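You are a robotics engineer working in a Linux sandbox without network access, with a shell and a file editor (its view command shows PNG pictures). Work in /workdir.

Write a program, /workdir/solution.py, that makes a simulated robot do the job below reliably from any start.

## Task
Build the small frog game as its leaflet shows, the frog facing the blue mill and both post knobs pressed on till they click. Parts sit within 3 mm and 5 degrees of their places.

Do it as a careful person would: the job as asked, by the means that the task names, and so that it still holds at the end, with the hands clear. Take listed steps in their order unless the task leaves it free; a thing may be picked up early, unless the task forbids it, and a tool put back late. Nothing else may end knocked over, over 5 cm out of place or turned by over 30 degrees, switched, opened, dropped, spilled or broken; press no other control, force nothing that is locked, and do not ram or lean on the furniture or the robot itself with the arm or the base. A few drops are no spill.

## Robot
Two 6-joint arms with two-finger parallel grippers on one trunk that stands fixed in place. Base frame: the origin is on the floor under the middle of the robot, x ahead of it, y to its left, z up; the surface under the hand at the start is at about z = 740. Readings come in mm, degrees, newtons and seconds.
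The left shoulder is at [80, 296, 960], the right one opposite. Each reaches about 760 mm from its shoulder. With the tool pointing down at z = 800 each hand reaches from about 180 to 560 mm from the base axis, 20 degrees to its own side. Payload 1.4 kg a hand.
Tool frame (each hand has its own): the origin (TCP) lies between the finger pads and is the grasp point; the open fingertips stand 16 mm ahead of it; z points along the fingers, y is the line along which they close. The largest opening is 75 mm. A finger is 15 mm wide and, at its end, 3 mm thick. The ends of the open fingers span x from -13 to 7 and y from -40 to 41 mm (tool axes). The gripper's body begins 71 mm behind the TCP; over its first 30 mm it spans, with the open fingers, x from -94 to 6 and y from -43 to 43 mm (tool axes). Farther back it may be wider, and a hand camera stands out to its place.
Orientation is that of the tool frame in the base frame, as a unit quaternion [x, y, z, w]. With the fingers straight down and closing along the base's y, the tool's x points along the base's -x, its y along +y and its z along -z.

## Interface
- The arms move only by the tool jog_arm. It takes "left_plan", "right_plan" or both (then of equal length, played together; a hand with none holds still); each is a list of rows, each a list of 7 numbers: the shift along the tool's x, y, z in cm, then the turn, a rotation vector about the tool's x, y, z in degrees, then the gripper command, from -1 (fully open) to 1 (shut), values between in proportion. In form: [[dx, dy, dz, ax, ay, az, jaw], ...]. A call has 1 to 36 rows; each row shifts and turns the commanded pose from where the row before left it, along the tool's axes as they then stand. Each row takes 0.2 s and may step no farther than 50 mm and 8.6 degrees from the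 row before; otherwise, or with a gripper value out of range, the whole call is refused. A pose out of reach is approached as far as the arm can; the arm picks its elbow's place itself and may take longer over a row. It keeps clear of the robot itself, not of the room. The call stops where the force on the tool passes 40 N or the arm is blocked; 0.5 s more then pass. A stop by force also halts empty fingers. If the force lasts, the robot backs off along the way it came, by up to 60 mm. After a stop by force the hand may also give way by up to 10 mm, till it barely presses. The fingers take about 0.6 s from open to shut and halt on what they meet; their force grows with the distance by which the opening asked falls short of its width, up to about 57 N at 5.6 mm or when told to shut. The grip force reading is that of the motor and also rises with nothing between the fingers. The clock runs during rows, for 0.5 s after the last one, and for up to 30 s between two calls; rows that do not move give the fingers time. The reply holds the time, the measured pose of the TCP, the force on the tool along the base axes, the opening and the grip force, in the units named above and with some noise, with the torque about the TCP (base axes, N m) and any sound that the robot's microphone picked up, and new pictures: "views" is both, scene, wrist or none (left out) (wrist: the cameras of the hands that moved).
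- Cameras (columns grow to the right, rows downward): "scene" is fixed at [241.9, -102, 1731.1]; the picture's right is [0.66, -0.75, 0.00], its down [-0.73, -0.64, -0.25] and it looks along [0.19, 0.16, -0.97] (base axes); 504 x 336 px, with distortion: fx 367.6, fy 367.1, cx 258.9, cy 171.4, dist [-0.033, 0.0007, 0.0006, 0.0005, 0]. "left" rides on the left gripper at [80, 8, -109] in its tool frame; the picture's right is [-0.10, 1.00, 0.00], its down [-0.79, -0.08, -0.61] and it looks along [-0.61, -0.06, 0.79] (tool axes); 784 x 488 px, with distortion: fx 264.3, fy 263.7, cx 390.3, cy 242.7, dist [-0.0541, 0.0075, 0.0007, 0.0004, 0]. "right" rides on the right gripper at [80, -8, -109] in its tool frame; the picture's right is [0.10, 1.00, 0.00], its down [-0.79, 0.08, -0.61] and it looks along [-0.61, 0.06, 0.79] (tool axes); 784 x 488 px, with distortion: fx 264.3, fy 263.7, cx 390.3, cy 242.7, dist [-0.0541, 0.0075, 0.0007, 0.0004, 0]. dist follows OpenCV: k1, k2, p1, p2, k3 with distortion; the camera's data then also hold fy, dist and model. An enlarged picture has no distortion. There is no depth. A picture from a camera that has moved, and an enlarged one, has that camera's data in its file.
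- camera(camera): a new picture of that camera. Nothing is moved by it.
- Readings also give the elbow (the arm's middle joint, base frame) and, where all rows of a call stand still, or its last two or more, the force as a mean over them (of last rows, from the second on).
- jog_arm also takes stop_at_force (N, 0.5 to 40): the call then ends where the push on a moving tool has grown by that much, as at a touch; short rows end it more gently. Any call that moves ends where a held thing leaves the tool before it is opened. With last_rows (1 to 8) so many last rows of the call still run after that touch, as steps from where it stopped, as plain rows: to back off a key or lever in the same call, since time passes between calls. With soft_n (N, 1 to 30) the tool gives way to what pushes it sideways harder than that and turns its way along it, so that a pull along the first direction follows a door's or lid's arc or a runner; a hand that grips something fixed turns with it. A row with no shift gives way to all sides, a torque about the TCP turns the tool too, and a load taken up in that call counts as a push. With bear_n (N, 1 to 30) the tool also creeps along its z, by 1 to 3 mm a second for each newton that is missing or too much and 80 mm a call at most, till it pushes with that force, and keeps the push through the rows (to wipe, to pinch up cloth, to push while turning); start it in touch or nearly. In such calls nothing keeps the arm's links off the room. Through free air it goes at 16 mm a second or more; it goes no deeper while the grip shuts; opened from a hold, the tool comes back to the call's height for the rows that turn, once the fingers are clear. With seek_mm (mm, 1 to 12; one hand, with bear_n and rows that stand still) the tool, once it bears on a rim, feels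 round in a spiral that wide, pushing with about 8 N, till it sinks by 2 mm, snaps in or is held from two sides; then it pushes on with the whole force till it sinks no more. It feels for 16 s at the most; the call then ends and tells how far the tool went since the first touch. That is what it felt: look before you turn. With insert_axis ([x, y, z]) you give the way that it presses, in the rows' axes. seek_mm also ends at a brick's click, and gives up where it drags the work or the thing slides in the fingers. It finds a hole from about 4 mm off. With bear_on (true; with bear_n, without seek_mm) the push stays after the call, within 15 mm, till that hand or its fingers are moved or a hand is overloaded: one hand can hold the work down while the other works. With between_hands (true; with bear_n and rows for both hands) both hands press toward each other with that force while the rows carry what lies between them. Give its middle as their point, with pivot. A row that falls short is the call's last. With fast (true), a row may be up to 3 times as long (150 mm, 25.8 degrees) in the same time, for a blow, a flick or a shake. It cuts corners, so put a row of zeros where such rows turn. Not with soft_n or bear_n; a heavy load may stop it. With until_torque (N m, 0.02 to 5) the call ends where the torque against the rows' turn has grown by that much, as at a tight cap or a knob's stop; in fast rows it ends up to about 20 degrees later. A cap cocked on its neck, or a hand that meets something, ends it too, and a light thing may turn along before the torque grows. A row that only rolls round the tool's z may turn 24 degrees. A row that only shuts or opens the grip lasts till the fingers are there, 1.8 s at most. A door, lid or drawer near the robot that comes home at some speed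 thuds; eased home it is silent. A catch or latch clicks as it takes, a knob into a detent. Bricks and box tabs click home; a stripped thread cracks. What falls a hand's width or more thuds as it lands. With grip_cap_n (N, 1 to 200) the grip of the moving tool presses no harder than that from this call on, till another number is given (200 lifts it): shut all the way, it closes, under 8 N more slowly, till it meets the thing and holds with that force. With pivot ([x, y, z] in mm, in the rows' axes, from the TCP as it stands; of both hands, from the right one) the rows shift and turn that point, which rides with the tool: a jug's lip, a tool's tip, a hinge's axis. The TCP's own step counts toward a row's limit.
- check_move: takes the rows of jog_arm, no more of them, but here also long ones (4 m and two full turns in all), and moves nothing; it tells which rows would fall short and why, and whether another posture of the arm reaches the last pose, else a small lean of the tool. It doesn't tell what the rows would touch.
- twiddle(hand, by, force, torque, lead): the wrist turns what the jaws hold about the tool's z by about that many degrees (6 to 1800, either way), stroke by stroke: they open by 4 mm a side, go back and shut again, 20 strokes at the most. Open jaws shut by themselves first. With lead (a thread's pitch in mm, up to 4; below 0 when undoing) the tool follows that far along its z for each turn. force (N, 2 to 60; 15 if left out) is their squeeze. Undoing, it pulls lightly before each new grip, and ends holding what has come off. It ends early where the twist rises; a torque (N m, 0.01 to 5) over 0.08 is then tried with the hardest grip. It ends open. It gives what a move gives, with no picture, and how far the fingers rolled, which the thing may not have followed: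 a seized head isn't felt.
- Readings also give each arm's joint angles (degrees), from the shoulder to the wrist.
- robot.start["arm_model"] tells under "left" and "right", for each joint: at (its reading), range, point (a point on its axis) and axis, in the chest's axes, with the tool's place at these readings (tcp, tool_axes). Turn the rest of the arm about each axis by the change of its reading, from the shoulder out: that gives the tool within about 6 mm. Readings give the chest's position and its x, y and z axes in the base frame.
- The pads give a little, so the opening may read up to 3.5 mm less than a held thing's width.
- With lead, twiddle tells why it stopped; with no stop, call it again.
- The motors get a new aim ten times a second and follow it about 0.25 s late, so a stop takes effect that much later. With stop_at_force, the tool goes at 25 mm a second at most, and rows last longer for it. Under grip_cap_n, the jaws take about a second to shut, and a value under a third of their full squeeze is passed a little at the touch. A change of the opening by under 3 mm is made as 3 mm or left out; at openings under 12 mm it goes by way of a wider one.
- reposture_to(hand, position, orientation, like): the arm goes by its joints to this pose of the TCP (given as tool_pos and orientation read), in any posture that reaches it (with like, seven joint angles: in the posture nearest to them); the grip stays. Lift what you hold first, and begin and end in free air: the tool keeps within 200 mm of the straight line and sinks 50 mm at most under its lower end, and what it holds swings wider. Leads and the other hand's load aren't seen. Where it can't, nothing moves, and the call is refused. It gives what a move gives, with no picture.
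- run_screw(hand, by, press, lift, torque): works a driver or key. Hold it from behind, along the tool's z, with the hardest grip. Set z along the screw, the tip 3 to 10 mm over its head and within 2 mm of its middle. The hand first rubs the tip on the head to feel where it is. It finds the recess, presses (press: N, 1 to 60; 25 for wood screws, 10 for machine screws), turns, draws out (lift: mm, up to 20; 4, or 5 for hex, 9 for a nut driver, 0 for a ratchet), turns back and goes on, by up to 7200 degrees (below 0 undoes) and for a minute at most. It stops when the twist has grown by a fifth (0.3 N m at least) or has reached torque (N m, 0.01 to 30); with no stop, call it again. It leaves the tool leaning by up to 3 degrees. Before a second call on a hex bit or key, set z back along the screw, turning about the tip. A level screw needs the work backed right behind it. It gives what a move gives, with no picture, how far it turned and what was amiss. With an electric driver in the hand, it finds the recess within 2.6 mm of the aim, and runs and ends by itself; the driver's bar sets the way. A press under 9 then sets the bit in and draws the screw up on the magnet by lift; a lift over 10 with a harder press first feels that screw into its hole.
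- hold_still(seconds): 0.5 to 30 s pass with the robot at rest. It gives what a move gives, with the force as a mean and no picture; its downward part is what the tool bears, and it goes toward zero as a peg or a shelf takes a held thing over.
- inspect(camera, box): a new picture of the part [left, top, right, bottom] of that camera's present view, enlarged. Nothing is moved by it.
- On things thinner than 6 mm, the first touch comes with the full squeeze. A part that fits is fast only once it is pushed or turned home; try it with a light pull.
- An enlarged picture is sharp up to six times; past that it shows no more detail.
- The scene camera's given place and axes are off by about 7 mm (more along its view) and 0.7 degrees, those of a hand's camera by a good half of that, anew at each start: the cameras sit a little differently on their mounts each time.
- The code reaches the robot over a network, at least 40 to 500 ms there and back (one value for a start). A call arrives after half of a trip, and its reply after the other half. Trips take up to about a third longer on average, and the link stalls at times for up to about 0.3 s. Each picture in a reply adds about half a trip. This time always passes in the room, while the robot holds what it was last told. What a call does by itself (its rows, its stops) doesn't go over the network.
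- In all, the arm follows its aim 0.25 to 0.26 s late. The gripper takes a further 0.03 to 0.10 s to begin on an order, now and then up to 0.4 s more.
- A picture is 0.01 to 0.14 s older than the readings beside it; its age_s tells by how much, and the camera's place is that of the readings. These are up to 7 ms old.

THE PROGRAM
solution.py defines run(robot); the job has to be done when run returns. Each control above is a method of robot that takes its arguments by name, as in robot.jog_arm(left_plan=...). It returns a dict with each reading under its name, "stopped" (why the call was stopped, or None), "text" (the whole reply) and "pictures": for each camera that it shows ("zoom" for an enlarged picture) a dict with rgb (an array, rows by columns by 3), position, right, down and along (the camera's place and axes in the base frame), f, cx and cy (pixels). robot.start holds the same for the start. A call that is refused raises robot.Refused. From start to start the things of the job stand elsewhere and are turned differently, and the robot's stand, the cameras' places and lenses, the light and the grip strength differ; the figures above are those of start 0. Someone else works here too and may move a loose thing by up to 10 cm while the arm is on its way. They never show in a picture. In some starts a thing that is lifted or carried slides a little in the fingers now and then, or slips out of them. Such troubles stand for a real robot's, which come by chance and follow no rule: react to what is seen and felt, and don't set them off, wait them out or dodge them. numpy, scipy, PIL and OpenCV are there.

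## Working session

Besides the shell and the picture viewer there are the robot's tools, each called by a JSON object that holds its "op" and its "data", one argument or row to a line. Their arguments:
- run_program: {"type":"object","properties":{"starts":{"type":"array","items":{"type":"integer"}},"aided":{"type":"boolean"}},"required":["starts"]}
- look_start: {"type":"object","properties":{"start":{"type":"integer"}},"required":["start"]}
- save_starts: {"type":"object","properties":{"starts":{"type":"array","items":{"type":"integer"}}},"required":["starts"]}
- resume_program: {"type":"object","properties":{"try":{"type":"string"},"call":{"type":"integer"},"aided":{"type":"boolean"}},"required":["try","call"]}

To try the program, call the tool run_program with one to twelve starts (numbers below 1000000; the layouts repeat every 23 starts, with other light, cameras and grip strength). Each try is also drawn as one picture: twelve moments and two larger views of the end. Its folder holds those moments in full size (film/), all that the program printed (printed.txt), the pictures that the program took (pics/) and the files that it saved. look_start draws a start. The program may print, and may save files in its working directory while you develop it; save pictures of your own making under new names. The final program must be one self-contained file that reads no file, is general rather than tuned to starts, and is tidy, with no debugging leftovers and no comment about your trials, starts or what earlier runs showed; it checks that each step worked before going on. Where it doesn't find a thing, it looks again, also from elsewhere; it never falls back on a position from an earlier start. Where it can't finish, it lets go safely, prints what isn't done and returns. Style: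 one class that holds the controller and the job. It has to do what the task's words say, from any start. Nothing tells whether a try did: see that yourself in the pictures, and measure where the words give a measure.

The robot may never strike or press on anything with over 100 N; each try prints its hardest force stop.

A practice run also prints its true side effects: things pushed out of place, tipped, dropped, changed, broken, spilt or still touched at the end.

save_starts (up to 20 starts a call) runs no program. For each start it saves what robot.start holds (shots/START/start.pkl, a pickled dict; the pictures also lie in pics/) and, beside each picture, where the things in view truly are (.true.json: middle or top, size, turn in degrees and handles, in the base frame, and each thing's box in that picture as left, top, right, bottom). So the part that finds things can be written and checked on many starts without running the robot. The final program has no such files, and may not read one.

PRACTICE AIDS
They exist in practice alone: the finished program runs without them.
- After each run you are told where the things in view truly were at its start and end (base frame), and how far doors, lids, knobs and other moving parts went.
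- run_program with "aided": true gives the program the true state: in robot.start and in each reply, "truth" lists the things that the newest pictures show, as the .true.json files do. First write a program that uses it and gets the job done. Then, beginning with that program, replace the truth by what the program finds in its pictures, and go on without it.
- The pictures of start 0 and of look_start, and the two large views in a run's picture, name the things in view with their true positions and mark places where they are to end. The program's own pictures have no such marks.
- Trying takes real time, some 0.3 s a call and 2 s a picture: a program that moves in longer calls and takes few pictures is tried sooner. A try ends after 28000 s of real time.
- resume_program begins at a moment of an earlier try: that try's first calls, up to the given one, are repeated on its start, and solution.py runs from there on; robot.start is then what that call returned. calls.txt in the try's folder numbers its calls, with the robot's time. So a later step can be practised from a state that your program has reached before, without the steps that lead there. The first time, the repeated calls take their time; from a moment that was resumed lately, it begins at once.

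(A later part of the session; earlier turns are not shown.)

```bash
cd /workdir && cat src/j_hands.py src/k_job.py src/l_run.py
```

```text
    # ------------------------------------------------------------ taking and putting

    def approach(self, arm, goal, gap=None):
        """Goes to where the goal can be looked at from a safe distance, with the fingers at that gap.

        Returns the view from there, and the base's pose as that view has it.
        """
        self.park(arm.other)
        if gap is not None and self.room_on(arm, arm.joints[None], gap)[0] > 12:
            self.set_gap(arm, gap)
            gap = None
        inward = unit((SHOULDER[arm.name] - goal[:3, 3]) * (1, 1, 0))
        stands = self.joints(arm, np.array([pose(up * Z + back * inward) @ goal for up, back in (
            (70, 15), (70, 45), (45, 10), (45, 35), (70, 80), (25, 5), (25, 25), (100, 120), (10, 10))]))
        stands = stands[leeway(arm.name, stands) > 2]
        stands = stands[self.room_on(arm, stands, gap) > 9] if len(stands) else stands
        self.travel(arm, stands[0] if len(stands) else self.joints(arm, goal))
        if gap is not None:
            self.set_gap(arm, gap)
        view, before = self.see(arm), self.base.pose
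        base = self.base_in(view) if self.base_shows(view) > 60 else None
        if self.base.pose is not before:
            raise Trouble("the base has been moved")
        return view, before if base is None else base

    def close_views(self, arm, thing, wide=None):
        """Views that show the part well from where the arm stands; a wide view from there may do."""
        if thing.model.radius < 50:
            return [self.zoom(arm, carry(thing.pose, thing.model.middle), thing.model.radius + 12)]
        return [wide or self.see(arm)]

    def confirm(self, thing, views, slack):
        """Refines the part's pose on the views. A part that is not there is taken off the map."""
        sights = [self.sight(view, thing) for view in views]
        starts = [thing.pose] + ([shifted_to_match(views[-1], thing.model, thing.pose, slack * views[-1].focal[0] / 150)] if slack > 6 else [])
        result = best_fit(thing.model, starts, sights, slack, STANDING, 800, True)
        print("confirm", thing.kind, round(result.share, 2), result.points, offset(thing.pose, result.pose))  # DEV
        if result.share < 0.22 and result.points > 30:
            self.lose(thing, "is not where it was")
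        before, thing.pose = thing.pose, result.pose
        if max(np.array(apart(*(at @ pose(thing.model.middle) for at in (before, thing.pose)))) / (10, 10)) > 1:
            raise Trouble("the %s has been moved" % thing.kind)

    def pick(self, move):
        """Grips the part and lifts it free."""
        arm, thing, grip = move.arm, move.thing, move.grip
        thing.pose = move.start
        wide, _ = self.approach(arm, thing.pose @ grip.pose @ BACK, opening_for(grip.width))
        views = self.close_views(arm, thing, wide)
        self.confirm(thing, views, 9)
        self.travel(arm, self.joints(arm, thing.pose @ grip.pose @ BACK))
        self.confirm(thing, views + self.close_views(arm, thing), 6)
        goal = thing.pose @ grip.pose
        self.home_in(arm, goal @ pose(-16 * Z), goal[:3, 2], [0 * Z], 2.0)
        self.home_in(arm, goal, goal[:3, 2], [0 * Z], 1.8)
        miss = apart(self.tool(arm), goal)[0]  # DEV
        at = inverse(self.tool(arm)) @ thing.pose
        self.set_gap(arm, 0)
        print("gripped", thing.kind, grip.width, arm.gap, round(miss, 1))  # DEV
        if arm.gap < 3 or grip.square and not -7 < arm.gap - grip.width < 10:
            self.set_gap(arm, opening_for(grip.width))
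            self.glide(arm, [goal @ BACK])
            self.lose(thing, "was not between the fingers as it should be")
        rise = self.rise(thing)
        arm.held, arm.grip, arm.width, thing.seat = thing, at, max(arm.gap + 2, grip.width * grip.square), None
        if not self.glide(arm, [raised(self.tool(arm), rise)]):
            raise Trouble("the %s does not come free" % thing.kind)
        squared = moved(np.eye(4), offset(np.eye(4), at @ grip.pose) * (1, 0, 1, 0, 1, 0)) @ inverse(grip.pose)
        arm.guesses = [squared, at]
        self.check_grip(arm)

    def check_grip(self, arm, views=None):
        """Measures how the part lies in the hand. If it is not as it was taken, it is looked for as if it had slid or swung."""
        thing, model, tool = arm.held, arm.held.model, self.tool(arm)
        if arm.gap < min(arm.width - 4, 3.5):
            self.lose(thing, "has slipped out of the fingers")
        sights = [self.sight(view, thing) for view in views or self.close_views(arm, thing)]
        axes = block_diag(tool[:3, :3], tool[:3, :3])
        doubt = axes @ np.diag(np.array([2.5, 1.2, 2.5, 2.5, 4, 2.5]) ** -2) @ axes.T
        result = best_fit(model, tool @ np.array(arm.guesses), sights, 3 if len(sights) == 1 else 8, doubt, 900, True)
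        if result.share < 0.6:
            near = tool @ pose(2 * np.array([X, -X, Y, -Y])) @ arm.guesses[0]
            result = max(result, best_fit(model, near, sights, 3, doubt, 900, True), key=lambda result: result.score)
        if result.share < 0.5:
            swings = (12, 26) if model.radius > 50 else (12, 26, 42, 60)
            slips = [pose(10 * Z) @ spin(side * angle * Y) @ pose(-10 * Z) for angle in swings for side in (1, -1)]
            slips += list(pose(7 * np.array([0 * X, X, -X, Z])))
            free = axes @ np.diag(np.array([6, 1.2, 6, 2.5, 15, 2.5]) ** -2) @ axes.T
            rough = best_fit(model, tool @ np.array(slips) @ arm.guesses[0], sights, 7, free, 400, True)
            rough = fit(model, rough.pose, sights, 2, doubt, 900, True)
            print("  slid?", round(result.share, 2), round(rough.share, 2), offset(arm.grip, inverse(tool) @ rough.pose))  # DEV
            if rough.share > result.share + 0.15:
                result, arm.guesses = rough, [inverse(tool) @ rough.pose]
        print("  in hand", round(result.share, 2), result.points, offset(arm.grip @ pose(model.middle), inverse(tool) @ result.pose @ pose(model.middle)))  # DEV
        arm.grip, thing.pose = inverse(tool) @ result.pose, result.pose
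        if len(sights) > 1 and result.share > 0.5:
            arm.guesses = [arm.grip]

    def height(self, thing, goal):
        return (carry(thing.pose, thing.model.middle) - carry(goal, thing.model.middle))[2]

    def lower(self, arm, goal, height, step=3.0):
        """Aims the held part at so many mm over its goal; tells how high over it it has come."""
        self.glide(arm, [raised(goal, height) @ inverse(arm.grip)], step)
        return self.height(arm.held, goal)

    def push(self, arm, goal, height, times, wiggle=0.0):
        """Pushes the held part down, a little harder each time and keeping it in line, till it clicks or is so near its goal.

        Tells how high over the goal it then is.
        """
        thing, middle = arm.held, pose(arm.held.model.middle)
        for _ in range(times):
            miss = offset(thing.pose @ middle, goal @ middle)
            if -miss[2] < height or self.clicked or norm(miss[3:]) > 6 or arm.force[2] > 35 or arm.adrift:
                break
            step = np.r_[np.clip(0.7 * miss[:2], -2, 2), -3 if wiggle else -5, np.clip(0.5 * miss[3:], -1, 1)]
            self.nudge(arm, step, carry(arm.grip, thing.model.middle), wiggle)
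            print("  push", wiggle, offset(goal @ middle, thing.pose @ middle), arm.force, self.clicked)  # DEV
        return self.height(thing, goal)

    def let_go(self, arm):
        """Opens the fingers where the part stands and backs off from it."""
        thing, arm.held = arm.held, None
        self.set_gap(arm, opening_for(arm.width))
        self.glide(arm, [self.tool(arm) @ BACK])
        return thing

    def set_down(self, move):
        """Puts the held part on the table."""
        arm, goal = move.arm, move.goal
        self.approach(arm, raised(goal, 25) @ inverse(arm.grip))
        self.travel(arm, self.joints(arm, raised(goal, 25) @ inverse(arm.grip)))
        self.check_grip(arm)
        self.home_in(arm, raised(goal, 8) @ inverse(arm.grip), -Z, carry(arm.grip, arm.held.model.corners), 2.0)
        height = self.lower(arm, goal, 3)
        for aim in np.arange(0.5, -10, -2.5):
            before, height = height, self.lower(arm, goal, aim)
            print("down", aim, round(height, 1), arm.force)  # DEV
            if before - height < 1 and height < 4 and height > aim + 1.5:
                break
        thing = self.let_go(arm)
        self.confirm(thing, self.close_views(arm, thing), 7)
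        thing.pose = settled(thing.model, thing.pose)

    def watch(self, arm):
        """Takes the other arm to where it sees the held board's face and the base. Returns that arm, or None."""
        other, thing = arm.other, arm.held
        joints = self.lookouts(other)
        points = np.vstack([carry(thing.pose, thing.model.corners), carry(self.base.pose, np.c_[square(0, 0, 180), [DECK] * 4])])
        quality, ways = self.seen_from(other, joints, points)
        gains = quality.mean(1) * ramp(np.abs(ways[:, :-4].mean(1) @ thing.pose[:3, 1]), 0.2, 0.6)
        for lower in (0, thing.model.lift + HOVER):
            gains *= room_between({other.name: joints, arm.name: self.joints(arm, raised(self.tool(arm), -lower))}) > 45
        best, back = np.argsort(-gains)[:30], inverse(self.tool(arm))
        for k in best:
            eye = self.camera(other, joints[k])[:3, 3]
            gains[k] *= 1 - hidden(gripper(round(arm.gap)), carry(back, eye), carry(back @ thing.pose, thing.model.skin[::9])).mean()
        gains[best] *= self.room_on(other, joints[best]) > 15
        k = best[gains[best].argmax()]
        print("watch", round(gains[k], 2), self.camera(other, joints[k])[:3, 3])  # DEV
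        if gains[k] < 0.1 or self.route(other, joints[k]) is None:
            return None
        self.travel(other, joints[k])
        return other

    def sight_base(self, arm, thing, watcher):
        """The base's pose as the arm's camera has it, most exactly near the part, and the views that show the part best."""
        wide = self.see(arm)
        close = self.close_views(arm, thing, wide)
        at = self.base_in(wide)
        if at is None:
            raise Trouble("the base is not in sight")
        model, sights = self.built([wide] + [view for view in close if view is not wide])
        at = fit(model, at, sights, 2, (3, 1), 1500, True).pose
        side = watcher and self.see(watcher)
        seen = side and self.find_base(side)
        return at, ([] if seen is None else [tied(side, seen, at)]) + close

    def seat(self, move):
        """Lines the held part up over its seat and lowers it into it. A side board comes up to the tall post from the front."""
        arm, thing, model = move.arm, move.thing, move.thing.model

        def hover(base, more=0):
            return raised(base @ move.goal, model.lift + HOVER + more) @ inverse(arm.grip)

        fronts = [pose(-mm * Y) for mm in ((14, 9, 5) if thing.kind == "side board" else ())]
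        front = next((at for at in fronts if leeway(arm.name, self.joints(arm, hover(self.base.pose @ at, 3))) > 1), np.eye(4))
        wide, base = self.approach(arm, hover(self.base.pose @ front, 3))
        self.check_grip(arm, self.close_views(arm, thing, wide))
        self.travel(arm, self.joints(arm, hover(base @ front, 3)))
        watcher = self.watch(arm) if "board" in thing.kind else None
        heights = carry(move.goal, model.corners)[:, 2]
        feet = model.corners[heights < heights.min() + 14]
        for shift in [0 * X, 0 * X] + list(self.random.permutation([1.5 * X, -1.5 * X, 1.5 * Y, -1.5 * Y])[:2]):
            for _ in range(3):
                base, views = self.sight_base(arm, thing, watcher)
                base = base @ pose(shift)
                self.check_grip(arm, views)
                miss = norm((carry(thing.pose, feet) - carry(base @ move.goal, feet))[:, :2]).max()
                print("hover", thing.kind, offset(base @ move.goal, thing.pose), round(miss, 2))  # DEV
                if miss > 0.9:
                    self.home_in(arm, hover(base), -Z, carry(arm.grip, feet), 0.8)
                if miss < 3.5:
                    break
            if self.insert(arm, base @ move.goal):
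                if thing.kind == "knob":
                    self.pressed.add(move.seat)
                self.relax(arm)
                self.let_go(arm)
                thing.pose, thing.seat = self.base.pose @ move.goal, move.seat
                return self.check_seat(arm, thing, watcher)
            self.glide(arm, [hover(base, 3)])
        raise Trouble("the %s does not go into its place" % thing.kind)

    def insert(self, arm, goal):
        """Lowers the held part into its seat, wiggling it where it catches; a knob is pressed on till it clicks.

        Tells whether it is home. A board may be left to slide down the last bit.
        """
        thing, entered = arm.held, arm.held.model.lift - 5
        self.clicked = False
        self.lower(arm, goal, entered - 4, 2.0)
        print("entered", offset(goal, thing.pose), arm.force)  # DEV
        if self.push(arm, goal, entered, 3, 3.5) > entered:
            return False
        self.lower(arm, goal, -3, 4.0)
        print("lowered", offset(goal, thing.pose), arm.force)  # DEV
        if thing.kind != "knob":
            return self.push(arm, goal, 1.2, 3, 3.0) < (6 if "board" in thing.kind else 2.5)
        if self.push(arm, goal, 2.5, 2, 3.0) < 4:
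            self.push(arm, goal, -16, 28)
        return self.clicked

    def sits(self, thing, views):
        """The seated part's fit to the views, and whether that shows it well in its place. The mill is free to turn."""
        model, sights, middle = thing.model, [self.sight(view, thing) for view in views], pose(thing.model.middle)
        turns = spin(np.outer((0, 22, 45, 68) if thing.kind == "mill" else (0,), X))
        result = best_fit(model, thing.pose @ middle @ turns @ inverse(middle), sights, 4, (3, 4), 900)
        if result.share < 0.45:
            lifted = best_fit(model, [raised(thing.pose, model.lift * share) for share in (0.5, 1)], sights, 6, (6, 8), 900)
            result = lifted if lifted.score > 1.3 * result.score else result
        result.well = result.share > 0.25 and in_place(thing.kind, result.pose, thing.pose, 3)
        print("sits", thing.kind, result.well, round(result.share, 2), result.points, offset(thing.pose @ middle, result.pose @ middle))  # DEV
        return result

    def check_seat(self, arm, thing, watcher):
        """Makes sure by sight that the part just let go sits in its place."""
        try:
            base, views = self.sight_base(arm, thing, watcher)
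            well = self.sits(thing, [tied(view, base, self.base.pose) for view in views]).well
        except Trouble:
            well = False
        if not well:
            self.verify([thing])

    def locked(self, thing):
        """Whether the seated part has clicked on or lies under another."""
        over = {"knob": "knob", "rail": "knob", "back board": "rail"}.get(thing.kind)
        return any(other.kind == over and other.seat is not None for other in self.things)

    def verify(self, things):
        """Looks at these seated parts from two sides. One that is out of its place is loose again, or lost."""
        things = [thing for thing in things if not self.locked(thing)]
        tops = [carry(thing.pose, thing.model.middle) + (thing.model.middle[2] + 3) * Z for thing in things]
        views = [[] for _ in things]
        for arm, quality in self.tour(np.array(tops), 2, most=4) if things else ():
            wide = self.see(arm)
            base = self.base_in(wide)
            for thing, seen in itertools.compress(zip(things, views), (quality > 0.15) & (base is not None)):
                seen += [tied(view, base, self.base.pose) for view in self.close_views(arm, thing, wide)]
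        for thing, seen in zip(things, views):
            result = self.sits(thing, seen) if seen else None
            if result and result.points > 40 and not result.well:
                if result.share < 0.25:
                    self.lose(thing, "is not in its place")
                thing.pose, thing.seat = result.pose, None
                raise Trouble("the %s does not sit right" % thing.kind)

    def hook_for(self, shift):
        """The arm, and its tool's pose on the base, with which the shut fingertips best hook into a round hole of the deck."""
        options = []
        for hole, arm in itertools.product(carry(self.base.pose, [(x, y, DECK) for x, y in ROUND_HOLES]), self.arms.values()):
            tools = pose(hole - 8 * Z, TURNS[TURNS[:, 2, 2] < -0.85]) @ pose(-15.5 * Z)
            lever = hole - self.base.pose[:3, 3]
            costs = (sum(ease(arm.name, arm.errors, pose(k * shift) @ tools, 40) for k in (0, 1)) + 8 * tools[:, 2, 2]
                     + (abs(np.cross(lever, shift)[2]) - 0.5 * lever @ shift) / norm(shift) / 10)
            good = np.isfinite(costs)
            if good.any():
                rooms = np.minimum(self.hand_room(raised(tools[good], 18), 0, self.things),
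                                   self.hand_room(pose(shift) @ tools[good], 0, [t for t in self.others(self.base) if t.seat is None]))
                options += [(cost, arm, tool) for cost, tool, room in zip(costs[good], tools[good], rooms) if room > 7]
        if not options:
            raise Trouble("no hand can get hold of the base")
        _, arm, tool = min(options, key=lambda option: option[0])
        return arm, inverse(self.base.pose) @ tool

    def pull_base(self, shift):
        """Draws the base by the shift."""
        arm, hook = self.hook_for(shift)
        self.approach(arm, raised(self.base.pose @ hook, 30), 0)
        self.travel(arm, self.joints(arm, raised(self.base.pose @ hook, 30)))
        start = self.base_in(self.see(arm))
        if start is None:
            raise Trouble("the base is not in sight")
        self.home_in(arm, start @ hook, -Z, [0 * Z], 4)
        origin, length, way = self.tool(arm)[:3, 3], norm(shift) + 7, unit(shift)
        aim = length
        for _ in range(3):
            self.glide(arm, [pose(aim * way) @ start @ hook], 5)
            short = length - (self.tool(arm)[:3, 3] - origin) @ way
            print("pull", aim, short, arm.force)  # DEV
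            if short < 3 or arm.adrift:
                break
            aim += short
        self.glide(arm, [pose(-5 * way) @ self.tool(arm), pose(40 * Z - 5 * way) @ self.tool(arm)])
        self.pulled += norm(shift)
        self.move_base(pose(shift) @ self.base.pose)
        self.base_in(self.see(arm))
    # ------------------------------------------------------------ the job

    def to_do(self):
        """The kinds of the parts that are not yet in their places, in the leaflet's order."""
        seated = [thing.kind for thing in self.things if thing.seat is not None]
        return [kind for k, kind in enumerate(ORDER) if ORDER[:k + 1].count(kind) > seated.count(kind)]

    def put(self, thing, aside=False, coming=()):
        """Takes the held part to its seat, or else to the table."""
        move = self.plan(thing, aside, coming)
        if move is None:
            raise Trouble("there is nowhere to put the %s" % thing.kind)
        if move.seat is None:
            self.set_down(move)
        else:
            self.seat(move)

    def fetch(self, things, aside=False, coming=()):
        """Takes the easiest of these parts and puts it where it has to go next."""
        moves = [move for move in (self.plan(thing, aside, coming) for thing in things) if move]
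        if not moves:
            raise Trouble("no hand can get at the %s" % things[0].kind)
        move = min(moves, key=lambda move: move.cost)
        self.pick(move)
        self.put(move.thing, aside, coming)

    def step(self):
        """Does the next thing that the job needs."""
        kind = self.to_do()[0]
        held = [arm.held for arm in self.arms.values() if arm.held]
        if held:
            self.put(held[0], held[0].kind != kind or self.setbacks > 1 and "board" not in kind)
        elif self.missing():
            self.search(self.lost_at)
            if self.missing():
                raise Trouble("not found: " + ", ".join(self.missing()))
        elif self.setbacks % 4 == 3 or not self.make_room(kind):
            self.fetch(self.loose(kind))

    def make_room(self, kind):
        """Moves a part or the base, if this kind needs that or would shut in a later part. Tells whether it did."""
        length, in_the_way = self.pull_for(set(self.to_do()) if "board" in kind else {kind})
        if in_the_way:
            small = [thing for thing in in_the_way if thing.model.radius < 50]
            self.fetch(small or in_the_way, True, [Record(model=self.base.model, pose=pose(-(length + 8) * X) @ self.base.pose)])
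        elif length:
            self.pull_base(-length * X)
        else:
            thing = self.blocking(kind) or self.shut_in(kind)
            if thing is None:
                return False
            self.fetch([thing], True)
        return True

    def back_off(self):
        """Takes each hand that is close to something straight back or up, whichever gives it more room."""
        for arm in self.arms.values():
            tool = self.tool(arm)
            if self.room_on(arm, arm.joints[None])[0] < 8 or arm.adrift:
                goals = np.array([raised(tool, 25), raised(tool, 10)] + ([] if arm.held else [tool @ BACK, raised(tool @ BACK, 15)]))
                joints = self.joints(arm, goals)
                good = leeway(arm.name, joints) > -1
                if good.any():
                    halves = self.joints(arm, between(tool, goals[good], 0.4))
                    self.glide(arm, [goals[good][(self.room_on(arm, joints[good]) + 2 * self.room_on(arm, halves)).argmax()]])

    def attempt(self, action, *arguments):
        """Does something that may fail; tells whether it worked."""
        try:
            action(*arguments)
            return True
        except (Trouble, self.robot.Refused) as trouble:
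            print("Setback:", trouble)
            self.setbacks += 1
            return False

    def finish(self):
        """Puts down what a hand still holds and takes the hands clear."""
        for arm in self.arms.values():
            for _ in range(3):
                if arm.held:
                    self.attempt(self.back_off)
                    self.attempt(self.put, arm.held, True)
        for arm in self.arms.values():
            if not self.attempt(self.park, arm):
                self.attempt(self.back_off)
                self.attempt(self.park, arm)

    def build(self):
        """Builds the game, step by step, and looks it over; after a setback it tries again, in other ways."""
        mapped = any(self.attempt(lambda: self.take_stock(self.survey())) for _ in range(3))
        self.setbacks, checked = 0, False
        for _ in range(80):
            left = len(self.to_do())
            if checked or not mapped or self.setbacks > 7:
                break
            if self.setbacks:
                self.attempt(self.back_off)
            if not left:
                checked = self.attempt(self.verify, [thing for thing in self.things if thing.seat is not None])
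            elif self.attempt(self.step) and len(self.to_do()) < left:
                self.setbacks = 0
        self.finish()
        print("Not done: " + ", ".join(self.to_do()) if self.to_do() else "The game is built.")
def run(robot):
    FrogGame(robot).build()
```

```bash
cd /workdir && cat src/f_find.py dev/hooks.py dev/e5.py
```

```text
# ---------------------------------------------------------------- finding things

TURNS = Rotation.random(12000, random_state=0).as_matrix()


def sheet(view, model, at, grow=0):
    """A mask of the pixels that the model covers; it lies at that pose in the camera's frame."""
    mask = np.zeros(view.rgb.shape[:2], np.uint8)
    for piece in model.pieces:
        points = carry(at, piece.points)
        if points[:, 2].max() > 20:
            pixels = np.clip(project(view, points), -4000, 4000)
            cv2.fillConvexPoly(mask, cv2.convexHull(np.int32(np.round(pixels))), 1)
    return cv2.dilate(mask, np.ones((2 * grow + 1,) * 2, np.uint8))


def grey_balance(view, tool):
    """Gains for the three colours that make the grey fingers look grey and the scene of middling brightness."""
    mask = sheet(view, shape(fingers(WIDEST, FINGER[:3])), inverse(view.camera) @ tool)
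    grey = np.median(view.rgb[cv2.erode(mask, np.ones((25, 25), np.uint8)) > 0] * SHADE + 2, 0)
    return grey[1] / grey * np.clip(95 / np.median(view.rgb[:200, :, 1] * SHADE), 0.7, 2.2)


def uncovered(view, covers):
    """A mask of the pixels that neither the hand nor one of these models, each with its pose, covers."""
    mask = view.free.copy()
    for model, at in covers:
        mask[sheet(view, model, inverse(view.camera) @ at, 2) > 0] = 0
    return mask


def table_grid(cell):
    """Points over the part of the table that the arms can reach, as an array (x, y, 3)."""
    return np.stack(np.meshgrid(np.arange(140, 780, cell), np.arange(-540, 540, cell), [TABLE], indexing="ij"), -1)[:, :, 0]


def votes(views, maps, masks, points):
    """The mean of the views' maps at the points, and by how many views each point is seen."""
    total, count = 0.0, 0.0
    for view, values, mask in zip(views, maps, masks):
        inside = carry(inverse(view.camera), points)
        pixels = project(view, inside)
        seen = within(view, pixels, 2) & (inside[..., 2] > 0.45 * norm(inside)) & (norm(inside) < 620)
        seen = seen * sample(mask, pixels)
        total, count = total + seen * sample(values, pixels), count + seen
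    return total / np.maximum(count, 1e-6), count


def colour_map(view, colour, scale=1.0):
    """Where the view, of so many pixels to the mm, shows the colour. Cream has to be lighter than what lies round it, holes darker."""
    values = np.ascontiguousarray(likeness(view.rgb * SHADE)[..., colour])
    light = view.rgb[..., 1] * SHADE + 5
    if colour == CREAM:
        return values * ramp(light / cv2.morphologyEx(light, cv2.MORPH_OPEN, np.ones((int(22 * scale) * 2 + 1,) * 2)), 1.2, 1.55)
    if colour == DARK:
        return ramp(light / cv2.morphologyEx(light, cv2.MORPH_CLOSE, np.ones((19, 19))), 0.75, 0.4)
    return values


def standing_poses(model, views, covers, count):
    """Upright poses on the table at which the model's level slices, each (colour, z), best match the views."""
    cell = 4.0
    grid = table_grid(cell)
    side = np.arange(-int(model.radius / cell) - 4, int(model.radius / cell) + 5) * cell
    patch = np.stack(np.meshgrid(side, side, [0.0], indexing="ij"), -1)[:, :, 0]
    masks = [uncovered(view, covers) for view in views]
    scores, yaws = 0.0, np.arange(0, 360 // len(model.same), 3)
    for colour, z in model.slices:
        mean, seen = votes(views, [colour_map(view, colour) for view in views], masks, grid + z * Z)
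        if colour == DARK:
            depth = norm(patch[:, :, None, :2] - model.holes).min(-1) - 4
        else:
            depth = depth_in([p for p in model.pieces if p.colour == colour], patch + z * Z)
        inside, beside = ramp(depth, 2, -2), (depth > 5) & (depth < 17)
        stamp = np.float32(inside / inside.sum() - beside / beside.sum())
        middle = (len(side) - 1) / 2
        scores = scores + np.array([
            cv2.filter2D(np.float32((mean - 0.2) * np.minimum(seen / min(len(views), 2), 1)), -1,
                         cv2.warpAffine(stamp, cv2.getRotationMatrix2D((middle, middle), float(yaw), 1), stamp.shape),
                         borderType=cv2.BORDER_CONSTANT) for yaw in yaws])
    peaks = np.argwhere(scores == ndimage.maximum_filter(scores, (9, 7, 7), mode="wrap"))
    peaks = peaks[np.argsort(-scores[tuple(peaks.T)])[:count]]
    return [pose(grid[i, j], turn(yaws[k] * Z)) for k, i, j in peaks]


def colour_spots(views, colour, covers, floor, region):
    """Points a little above the floor's height, in the region of the table's grid, at which the views agree on the colour.

    Each comes with its strength.
    """
    grid = table_grid(4.0) + floor * Z
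    maps, masks = [colour_map(view, colour) for view in views], [uncovered(view, covers) for view in views]
    heights, scores = (6, 15, 26, 38), []
    for z in heights:
        mean, seen = votes(views, maps, masks, grid + z * Z)
        scores.append(ndimage.gaussian_filter(mean * ramp(seen, 0.9, 2) * seen / (seen + 0.5), 1.2) * region(grid))
    best = np.max(scores, 0)
    spots = []
    for i, j in sorted(np.argwhere((best == ndimage.maximum_filter(best, 5)) & (best > 0.2)), key=lambda p: -best[tuple(p)]):
        point = grid[i, j] + heights[np.argmax([score[i, j] for score in scores])] * Z
        if all(norm(point - other) > 34 for other, _ in spots):
            spots.append((point, best[i, j]))
    return spots


def blob_at(sight, colour, point, radius, covers):
    """The patch of the colour that the sight shows within the radius of the point, and which pixels are open to view."""
    view, camera, others = sight
    inside = carry(inverse(camera), point)
    scale = view.focal[0] * norm(inside) / inside[2] ** 2
    middle = np.int32(project(view, inside)).tolist()
    near, far = (cv2.circle(np.zeros(view.rgb.shape[:2], np.uint8), middle, int(r * scale), 1, -1) for r in (radius / 4, radius))
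    coarse = np.stack(np.meshgrid(*[np.arange(3.5, size, 8) for size in view.size]), -1)
    points = carry(camera, rays_of(view, coarse.reshape(-1, 2)) * (norm(inside) - 12))
    behind = np.any([hidden(model, carry(inverse(at), camera[:3, 3]), carry(inverse(at), points)) for model, at in others], 0)
    open_ = uncovered(view, covers) & (1 - cv2.resize(np.uint8(behind).reshape(coarse.shape[:2]), view.size.tolist()))
    mask = np.uint8(cv2.GaussianBlur(colour_map(view, colour, scale), (0, 0), 0.4 * scale) > 0.45) & far & open_
    _, labels = cv2.connectedComponents(cv2.dilate(mask, np.ones((int(3 * scale) + 1,) * 2)))
    touching = np.bincount(labels[(near & mask) > 0], minlength=2)
    mask &= np.isin(labels, np.flatnonzero(touching > max(0.15 * touching.max(), 12 * scale ** 2)))
    return Record(view=view, camera=camera, mask=mask, open=open_, scale=scale)


def tangent_planes(blob):
    """Planes through the camera that touch the blob where it is open to view: unit normals and offsets."""
    pixels = cv2.convexHull(cv2.findNonZero(blob.mask))[:, 0]
    rays = rays_of(blob.view, pixels) @ blob.camera[:3, :3].T
    middle = unit(rays.mean(0))
    first = unit(np.cross(middle, blob.camera[:3, 1]))
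    ways = ring(1, 16) @ [first, np.cross(middle, first)]
    spans = (rays @ ways.T) / (rays @ middle)[:, None]
    free = cv2.erode(blob.open, np.ones((11, 11)), borderValue=0)[tuple(pixels[spans.argmax(0)].T[::-1])] > 0
    normals = unit(ways - spans.max(0)[:, None] * middle)[free]
    return normals, normals @ blob.camera[:3, 3]


def poses_within(model, blobs, near, turns, count):
    """The poses, among these turns, in which the model best fills the blobs."""
    planes = [tangent_planes(blob) for blob in blobs]
    normals, offsets = (np.concatenate(column) for column in zip(*planes))
    if len(normals) < 5:
        return []
    slopes = np.c_[normals, block_diag(*[normal for normal, _ in planes])]
    coloured = np.vstack([piece.points for piece in model.pieces if piece.colour == model.colour_of])
    size, corners = slopes.shape[1], np.float32(coloured[ConvexHull(coloured).vertices] - model.middle)
    prior = np.diag(np.r_[[0.004] * 3, [WOBBLE ** -2] * (size - 3)])
    wanted = offsets - normals @ near - np.stack([(np.float32(normal @ turns) @ corners.T).max(1) for normal in normals], 1)
    weights = np.ones_like(wanted)
    for _ in range(3):
        shifts = np.linalg.solve((weights @ (slopes[:, :, None] * slopes[:, None]).reshape(-1, size * size)).reshape(-1, size, size)
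                                 + prior, ((weights * wanted) @ slopes)[..., None])[..., 0]
        misses = wanted - shifts @ slopes.T
        weights = 1 / (1 + (misses / 2) ** 2)
    costs = np.log1p((misses / 1.5) ** 2).mean(1)
    best = np.argsort(costs)[:600]
    poses, costs, shifts = pose(near + shifts[best, :3], turns[best]) @ pose(-model.middle), costs[best], shifts[best]
    for k, blob in enumerate(blobs, 1):
        outside = cv2.distanceTransform(blob.open - blob.mask, cv2.DIST_L2, 3) / blob.scale
        points = carry(inverse(blob.camera) @ pose(shifts[:, 3 * k:3 * k + 3]) @ poses, model.skin[::len(model.skin) // 250 + 1])
        costs = costs + 3 * np.log1p(sample(outside, project(blob.view, points)) ** 2).mean(1) / len(blobs)
    chosen = []
    for k in np.argsort(costs):
        if len(chosen) < count and all(apart(poses[k], poses[j] @ model.same)[1].min() > 22 for j in chosen):
            chosen.append(k)
    return list(poses[chosen])


def overlap(model, at, blob):
    """How well the model, at that pose, covers the blob and no more, from 0 to 1."""
    drawn = sheet(blob.view, model, inverse(blob.camera) @ at) & blob.open
    return (drawn & blob.mask).sum() / max((drawn | blob.mask).sum(), 1)


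def recognise(model, point, blobs, sights, things):
    """The model's best fit to the blobs at the point, in any attitude; its merit tells how good that is.

    It should neither sink into the table nor float over it and the things.
    """
    level = np.array([turn(yaw * Z) @ turn(rest) for yaw in range(0, 360, 6) for rest, _ in model.rests])
    resting = poses_within(model, blobs, point, level, 3) + [pose(point - model.middle)]
    starts = poses_within(model, blobs, point, TURNS, 5) + resting + [settled(model, at, 30) for at in resting]
    results = [fit(model, start, sights, 6, count=300) for start in starts]
    for result in results:
        skin = carry(result.pose, model.skin)
        height = skin[:, 2].min() - TABLE
        afloat = min([height] + [distance_to(thing.model, carry(inverse(thing.pose), skin)).min() for thing in things])
        cover = np.mean([overlap(model, result.pose, blob) for blob in blobs])
        result.merit = result.share * (0.3 + cover) / (1 + max(-height - 6, afloat - 6, 0) / 8)
    return max(results, key=lambda result: result.merit)


def shifted_to_match(view, model, at, reach):
    """The pose swung about the camera, by up to reach pixels, so that its outline best parts its colours from the rest."""
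    line = visible_outline(view, model, inverse(view.camera) @ at, view.hand, 300)
    keep = (line.kind == 1) & (line.colour != PLAIN)
    if keep.sum() < 5:
        return at
    pixels, colours = project(view, line.points[keep]), line.colour[keep]
    normals = unit(project(view, line.points[keep] + 0.05 * line.across[keep]) - pixels)
    shifts = np.array(list(itertools.product(np.linspace(-reach, reach, 31), repeat=2)))
    inner, outer = (np.clip(pixels + shifts[:, None] + k * max(1, reach / 30) * normals, 0, view.size - 1).astype(int) for k in (-1.5, 2.5))
    like = likeness(view.rgb * SHADE)
    gains = (like[inner[..., 1], inner[..., 0], colours] - like[outer[..., 1], outer[..., 0], colours]).sum(1)
    before, after = rays_of(view, pixels.mean(0) + [(0, 0), shifts[gains.argmax()]])
    return view.camera @ spin(np.degrees(np.cross(before, after))) @ inverse(view.camera) @ at


def levelled(at):
    """The nearest pose that stands upright on the table."""
    return pose((*at[:2, 3], TABLE), turn(heading(at) * Z))


def settled(model, at, reach=5):
    """The pose, set on the table if the model is within reach of it."""
    height = carry(at, model.corners)[:, 2].min() - TABLE
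    return raised(at, -height) if height < reach else at


def in_place(kind, at, place, within_mm):
    """Whether a part at that pose is at the place. The mill may be turned about its axle."""
    model = KIT[kind]
    lean = np.degrees(norm(at[:3, 0] - place[:3, 0] if kind == "mill" else at[:3, 2] - place[:3, 2]))
    turned = at[:3, 0] @ place[:3, 0] < 0.9
    return norm(carry(at, model.middle) - carry(place, model.middle)) < within_mm and lean < 5 and not turned


def gap_between(thing, other):
    return distance_to(other.model, carry(inverse(other.pose) @ thing.pose, thing.model.skin)).min()


def bare_table(views, things):
    """A mask, over the table's grid, of the wood that shows between the things and on which nothing unknown stands."""
    grid = table_grid(4.0)
    covers = [(thing.model, thing.pose) for thing in things]
    maps = (ramp(colour_map(view, WOOD), 0, 0.3) for view in views)
    wood, seen = votes(views, maps, [uncovered(view, covers) for view in views], grid)
    feet = np.vstack([carry(thing.pose, thing.model.corners) for thing in things])
    inside = ((grid[..., :2] > feet[:, :2].min(0)) & (grid[..., :2] < feet[:, :2].max(0))).all(-1)
    return inside & (ndimage.median_filter(np.where(seen < 0.5, 1, wood), 5) > 0.3)
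import pickle, time, os, traceback
np.set_printoptions(precision=1,suppress=True,linewidth=200,legacy='1.25')
T0=time.time()
_print=print; _notes=open('notes.txt','w')
def print(*a):
    _print(*a,file=_notes,flush=True)
    if str(a[0]).startswith(('Setback','Not done','The game','EXC','end call','wall')): _print(*a)
_mv=make_view
def make_view(p,b=np.ones(3)):
    v=_mv(p,b); v.raw=cv2.imencode('.jpg',np.uint8(p['rgb'])[...,::-1],[cv2.IMWRITE_JPEG_QUALITY,90,cv2.IMWRITE_JPEG_SAMPLING_FACTOR,cv2.IMWRITE_JPEG_SAMPLING_FACTOR_444])[1]; return v
def pack(v): return {**{k:x for k,x in vars(v).items() if k not in('like','arm','hand','other_hand','rgb','free')},'oh':[(round(v.arm.other.gap),v.other_hand[0][1])],'arm':v.arm.name,'balance':v.arm.balance,'mount':inverse(v.hand[0][1]),'gap':v.gap}
class Logged:
    def __init__(s,r): s.r=r; s.start=r.start; s.Refused=r.Refused; s.log=[]; s.g=None
    def __getattr__(s,name):
        def call(**k):
            out=getattr(s.r,name)(**k); s.log.append((name,k,{a:b for a,b in out.items() if a!='pictures'},s.g and {h:a.aim for h,a in s.g.arms.items()})); return out
        return call
def describe(p): return '(%.0f %.0f %.0f y%.0f t%.0f)'%(*p[:3,3],np.degrees(np.arctan2(p[1,0],p[0,0])),np.degrees(np.arccos(np.clip(p[2,2],-1,1))))
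class Dev(FrogGame):
    shots=[]
    def view_of(s,arm,picture):
        v=FrogGame.view_of(s,arm,picture); v.gap=arm.gap
        pickle.dump(dict(pack(v),call=len(s.robot.log),things=[(t.kind,t.pose) for t in s.things],held=arm.held and arm.held.kind),open('shots%d.pkl'%(len(s.robot.log)//250),'ab')); del v.raw; return v
    def save(s):
        d={k:v for k,v in vars(s).items() if k not in('robot','reply','sightings','arms','things','base') and not callable(v)}
        d['things']=[{k:v for k,v in vars(t).items() if k!='model'} for t in s.things]
        d['arms']={h:{k:v for k,v in vars(a).items() if k not in('other','view','held')} for h,a in s.arms.items()}
        d['holds']={h:[t is a.held for t in s.things].index(True) for h,a in s.arms.items() if a.held}
        pickle.dump(d,open('state_%03d.pkl'%len(s.robot.log),'wb'))
    def load(s,path,see=True):
        d=pickle.load(open(path,'rb'))
        for h,a in d.pop('arms').items(): vars(s.arms[h]).update(a)
        s.things=[Record(model=KIT[t['kind']],**t) for t in d.pop('things')]; s.base=[t for t in s.things if t.kind=='base'][0]
        for h,i in d.pop('holds',{}).items(): s.arms[h].held=s.things[i]
        vars(s).update(d)
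        if see:
            for a in s.arms.values(): s.see(a)
    def pick(s,m):
        s.save(); T=m.start@m.grip.pose
        print('== call %d t=%.0f cpu=%.0f PICK %s %s w%.0f d%.0f sq%d c%.1f tilt %.0f from %s to %s'%(len(s.robot.log),s.reply['clock'],time.process_time(),m.thing.kind,m.arm.name,m.grip.width,m.grip.depth,m.grip.square,m.cost,np.degrees(np.arccos(-T[2,2])),describe(m.start),m.seat if m.seat is not None else describe(m.goal)))
        FrogGame.pick(s,m)
    def put(s,*a,**k):
        s.save(); print('  -- put, call',len(s.robot.log)); FrogGame.put(s,*a,**k)
    def search(s,*a):
        s.save(); print('  -- search, call',len(s.robot.log)); FrogGame.search(s,*a)
    def pull_base(s,*a):
        s.save(); print('== PULL call',len(s.robot.log),a); FrogGame.pull_base(s,*a)
    def attempt(s,*a):
        ok=FrogGame.attempt(s,*a)
        if not ok: print('   (call %d)'%len(s.robot.log))
        return ok
    def take_stock(s,views):
        print('survey',len(views),len(s.sightings),round(s.misfit),s.base_moves,s.reply['clock']); FrogGame.take_stock(s,views); print('stock',' '.join(t.kind+describe(t.pose@pose(t.model.middle)) for t in s.things),'missing',s.missing()); s.save()
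def dev_run(robot,job):
    L=Logged(robot); resume='arm_model' not in robot.start or 'scene' not in robot.start.get('pictures',{})
    if resume: L.start=pickle.load(open('/workdir/runs/%s/log.pkl'%RESUME[0],'rb'))[0]; L.log=[('',{},{},None)]*RESUME[1]
    g=L.g=Dev(L); g.resumed=resume
    if resume: g.load('/workdir/runs/%s/state_%03d.pkl'%RESUME); g.resumed=True
    try: job(g)
    except Exception as e: print("EXC",repr(e),[(f.name,f.lineno) for f in traceback.extract_tb(e.__traceback__)][2:])
    finally:
        print('end call %d t=%.0f cpu=%.0f'%(len(L.log),g.reply.get('clock',0),time.process_time()))
        print('wall %.0f mem %d'%(time.time()-T0,__import__('resource').getrusage(0).ru_maxrss//1024))
        pickle.dump((L.start,L.log),open('log.pkl','wb'))
RESUME=("029_start1",192)
def job(g):
    if g.resumed: g.survey=lambda:None; g.take_stock=lambda v:None
    g.build()
def run(robot): dev_run(robot,job)
```

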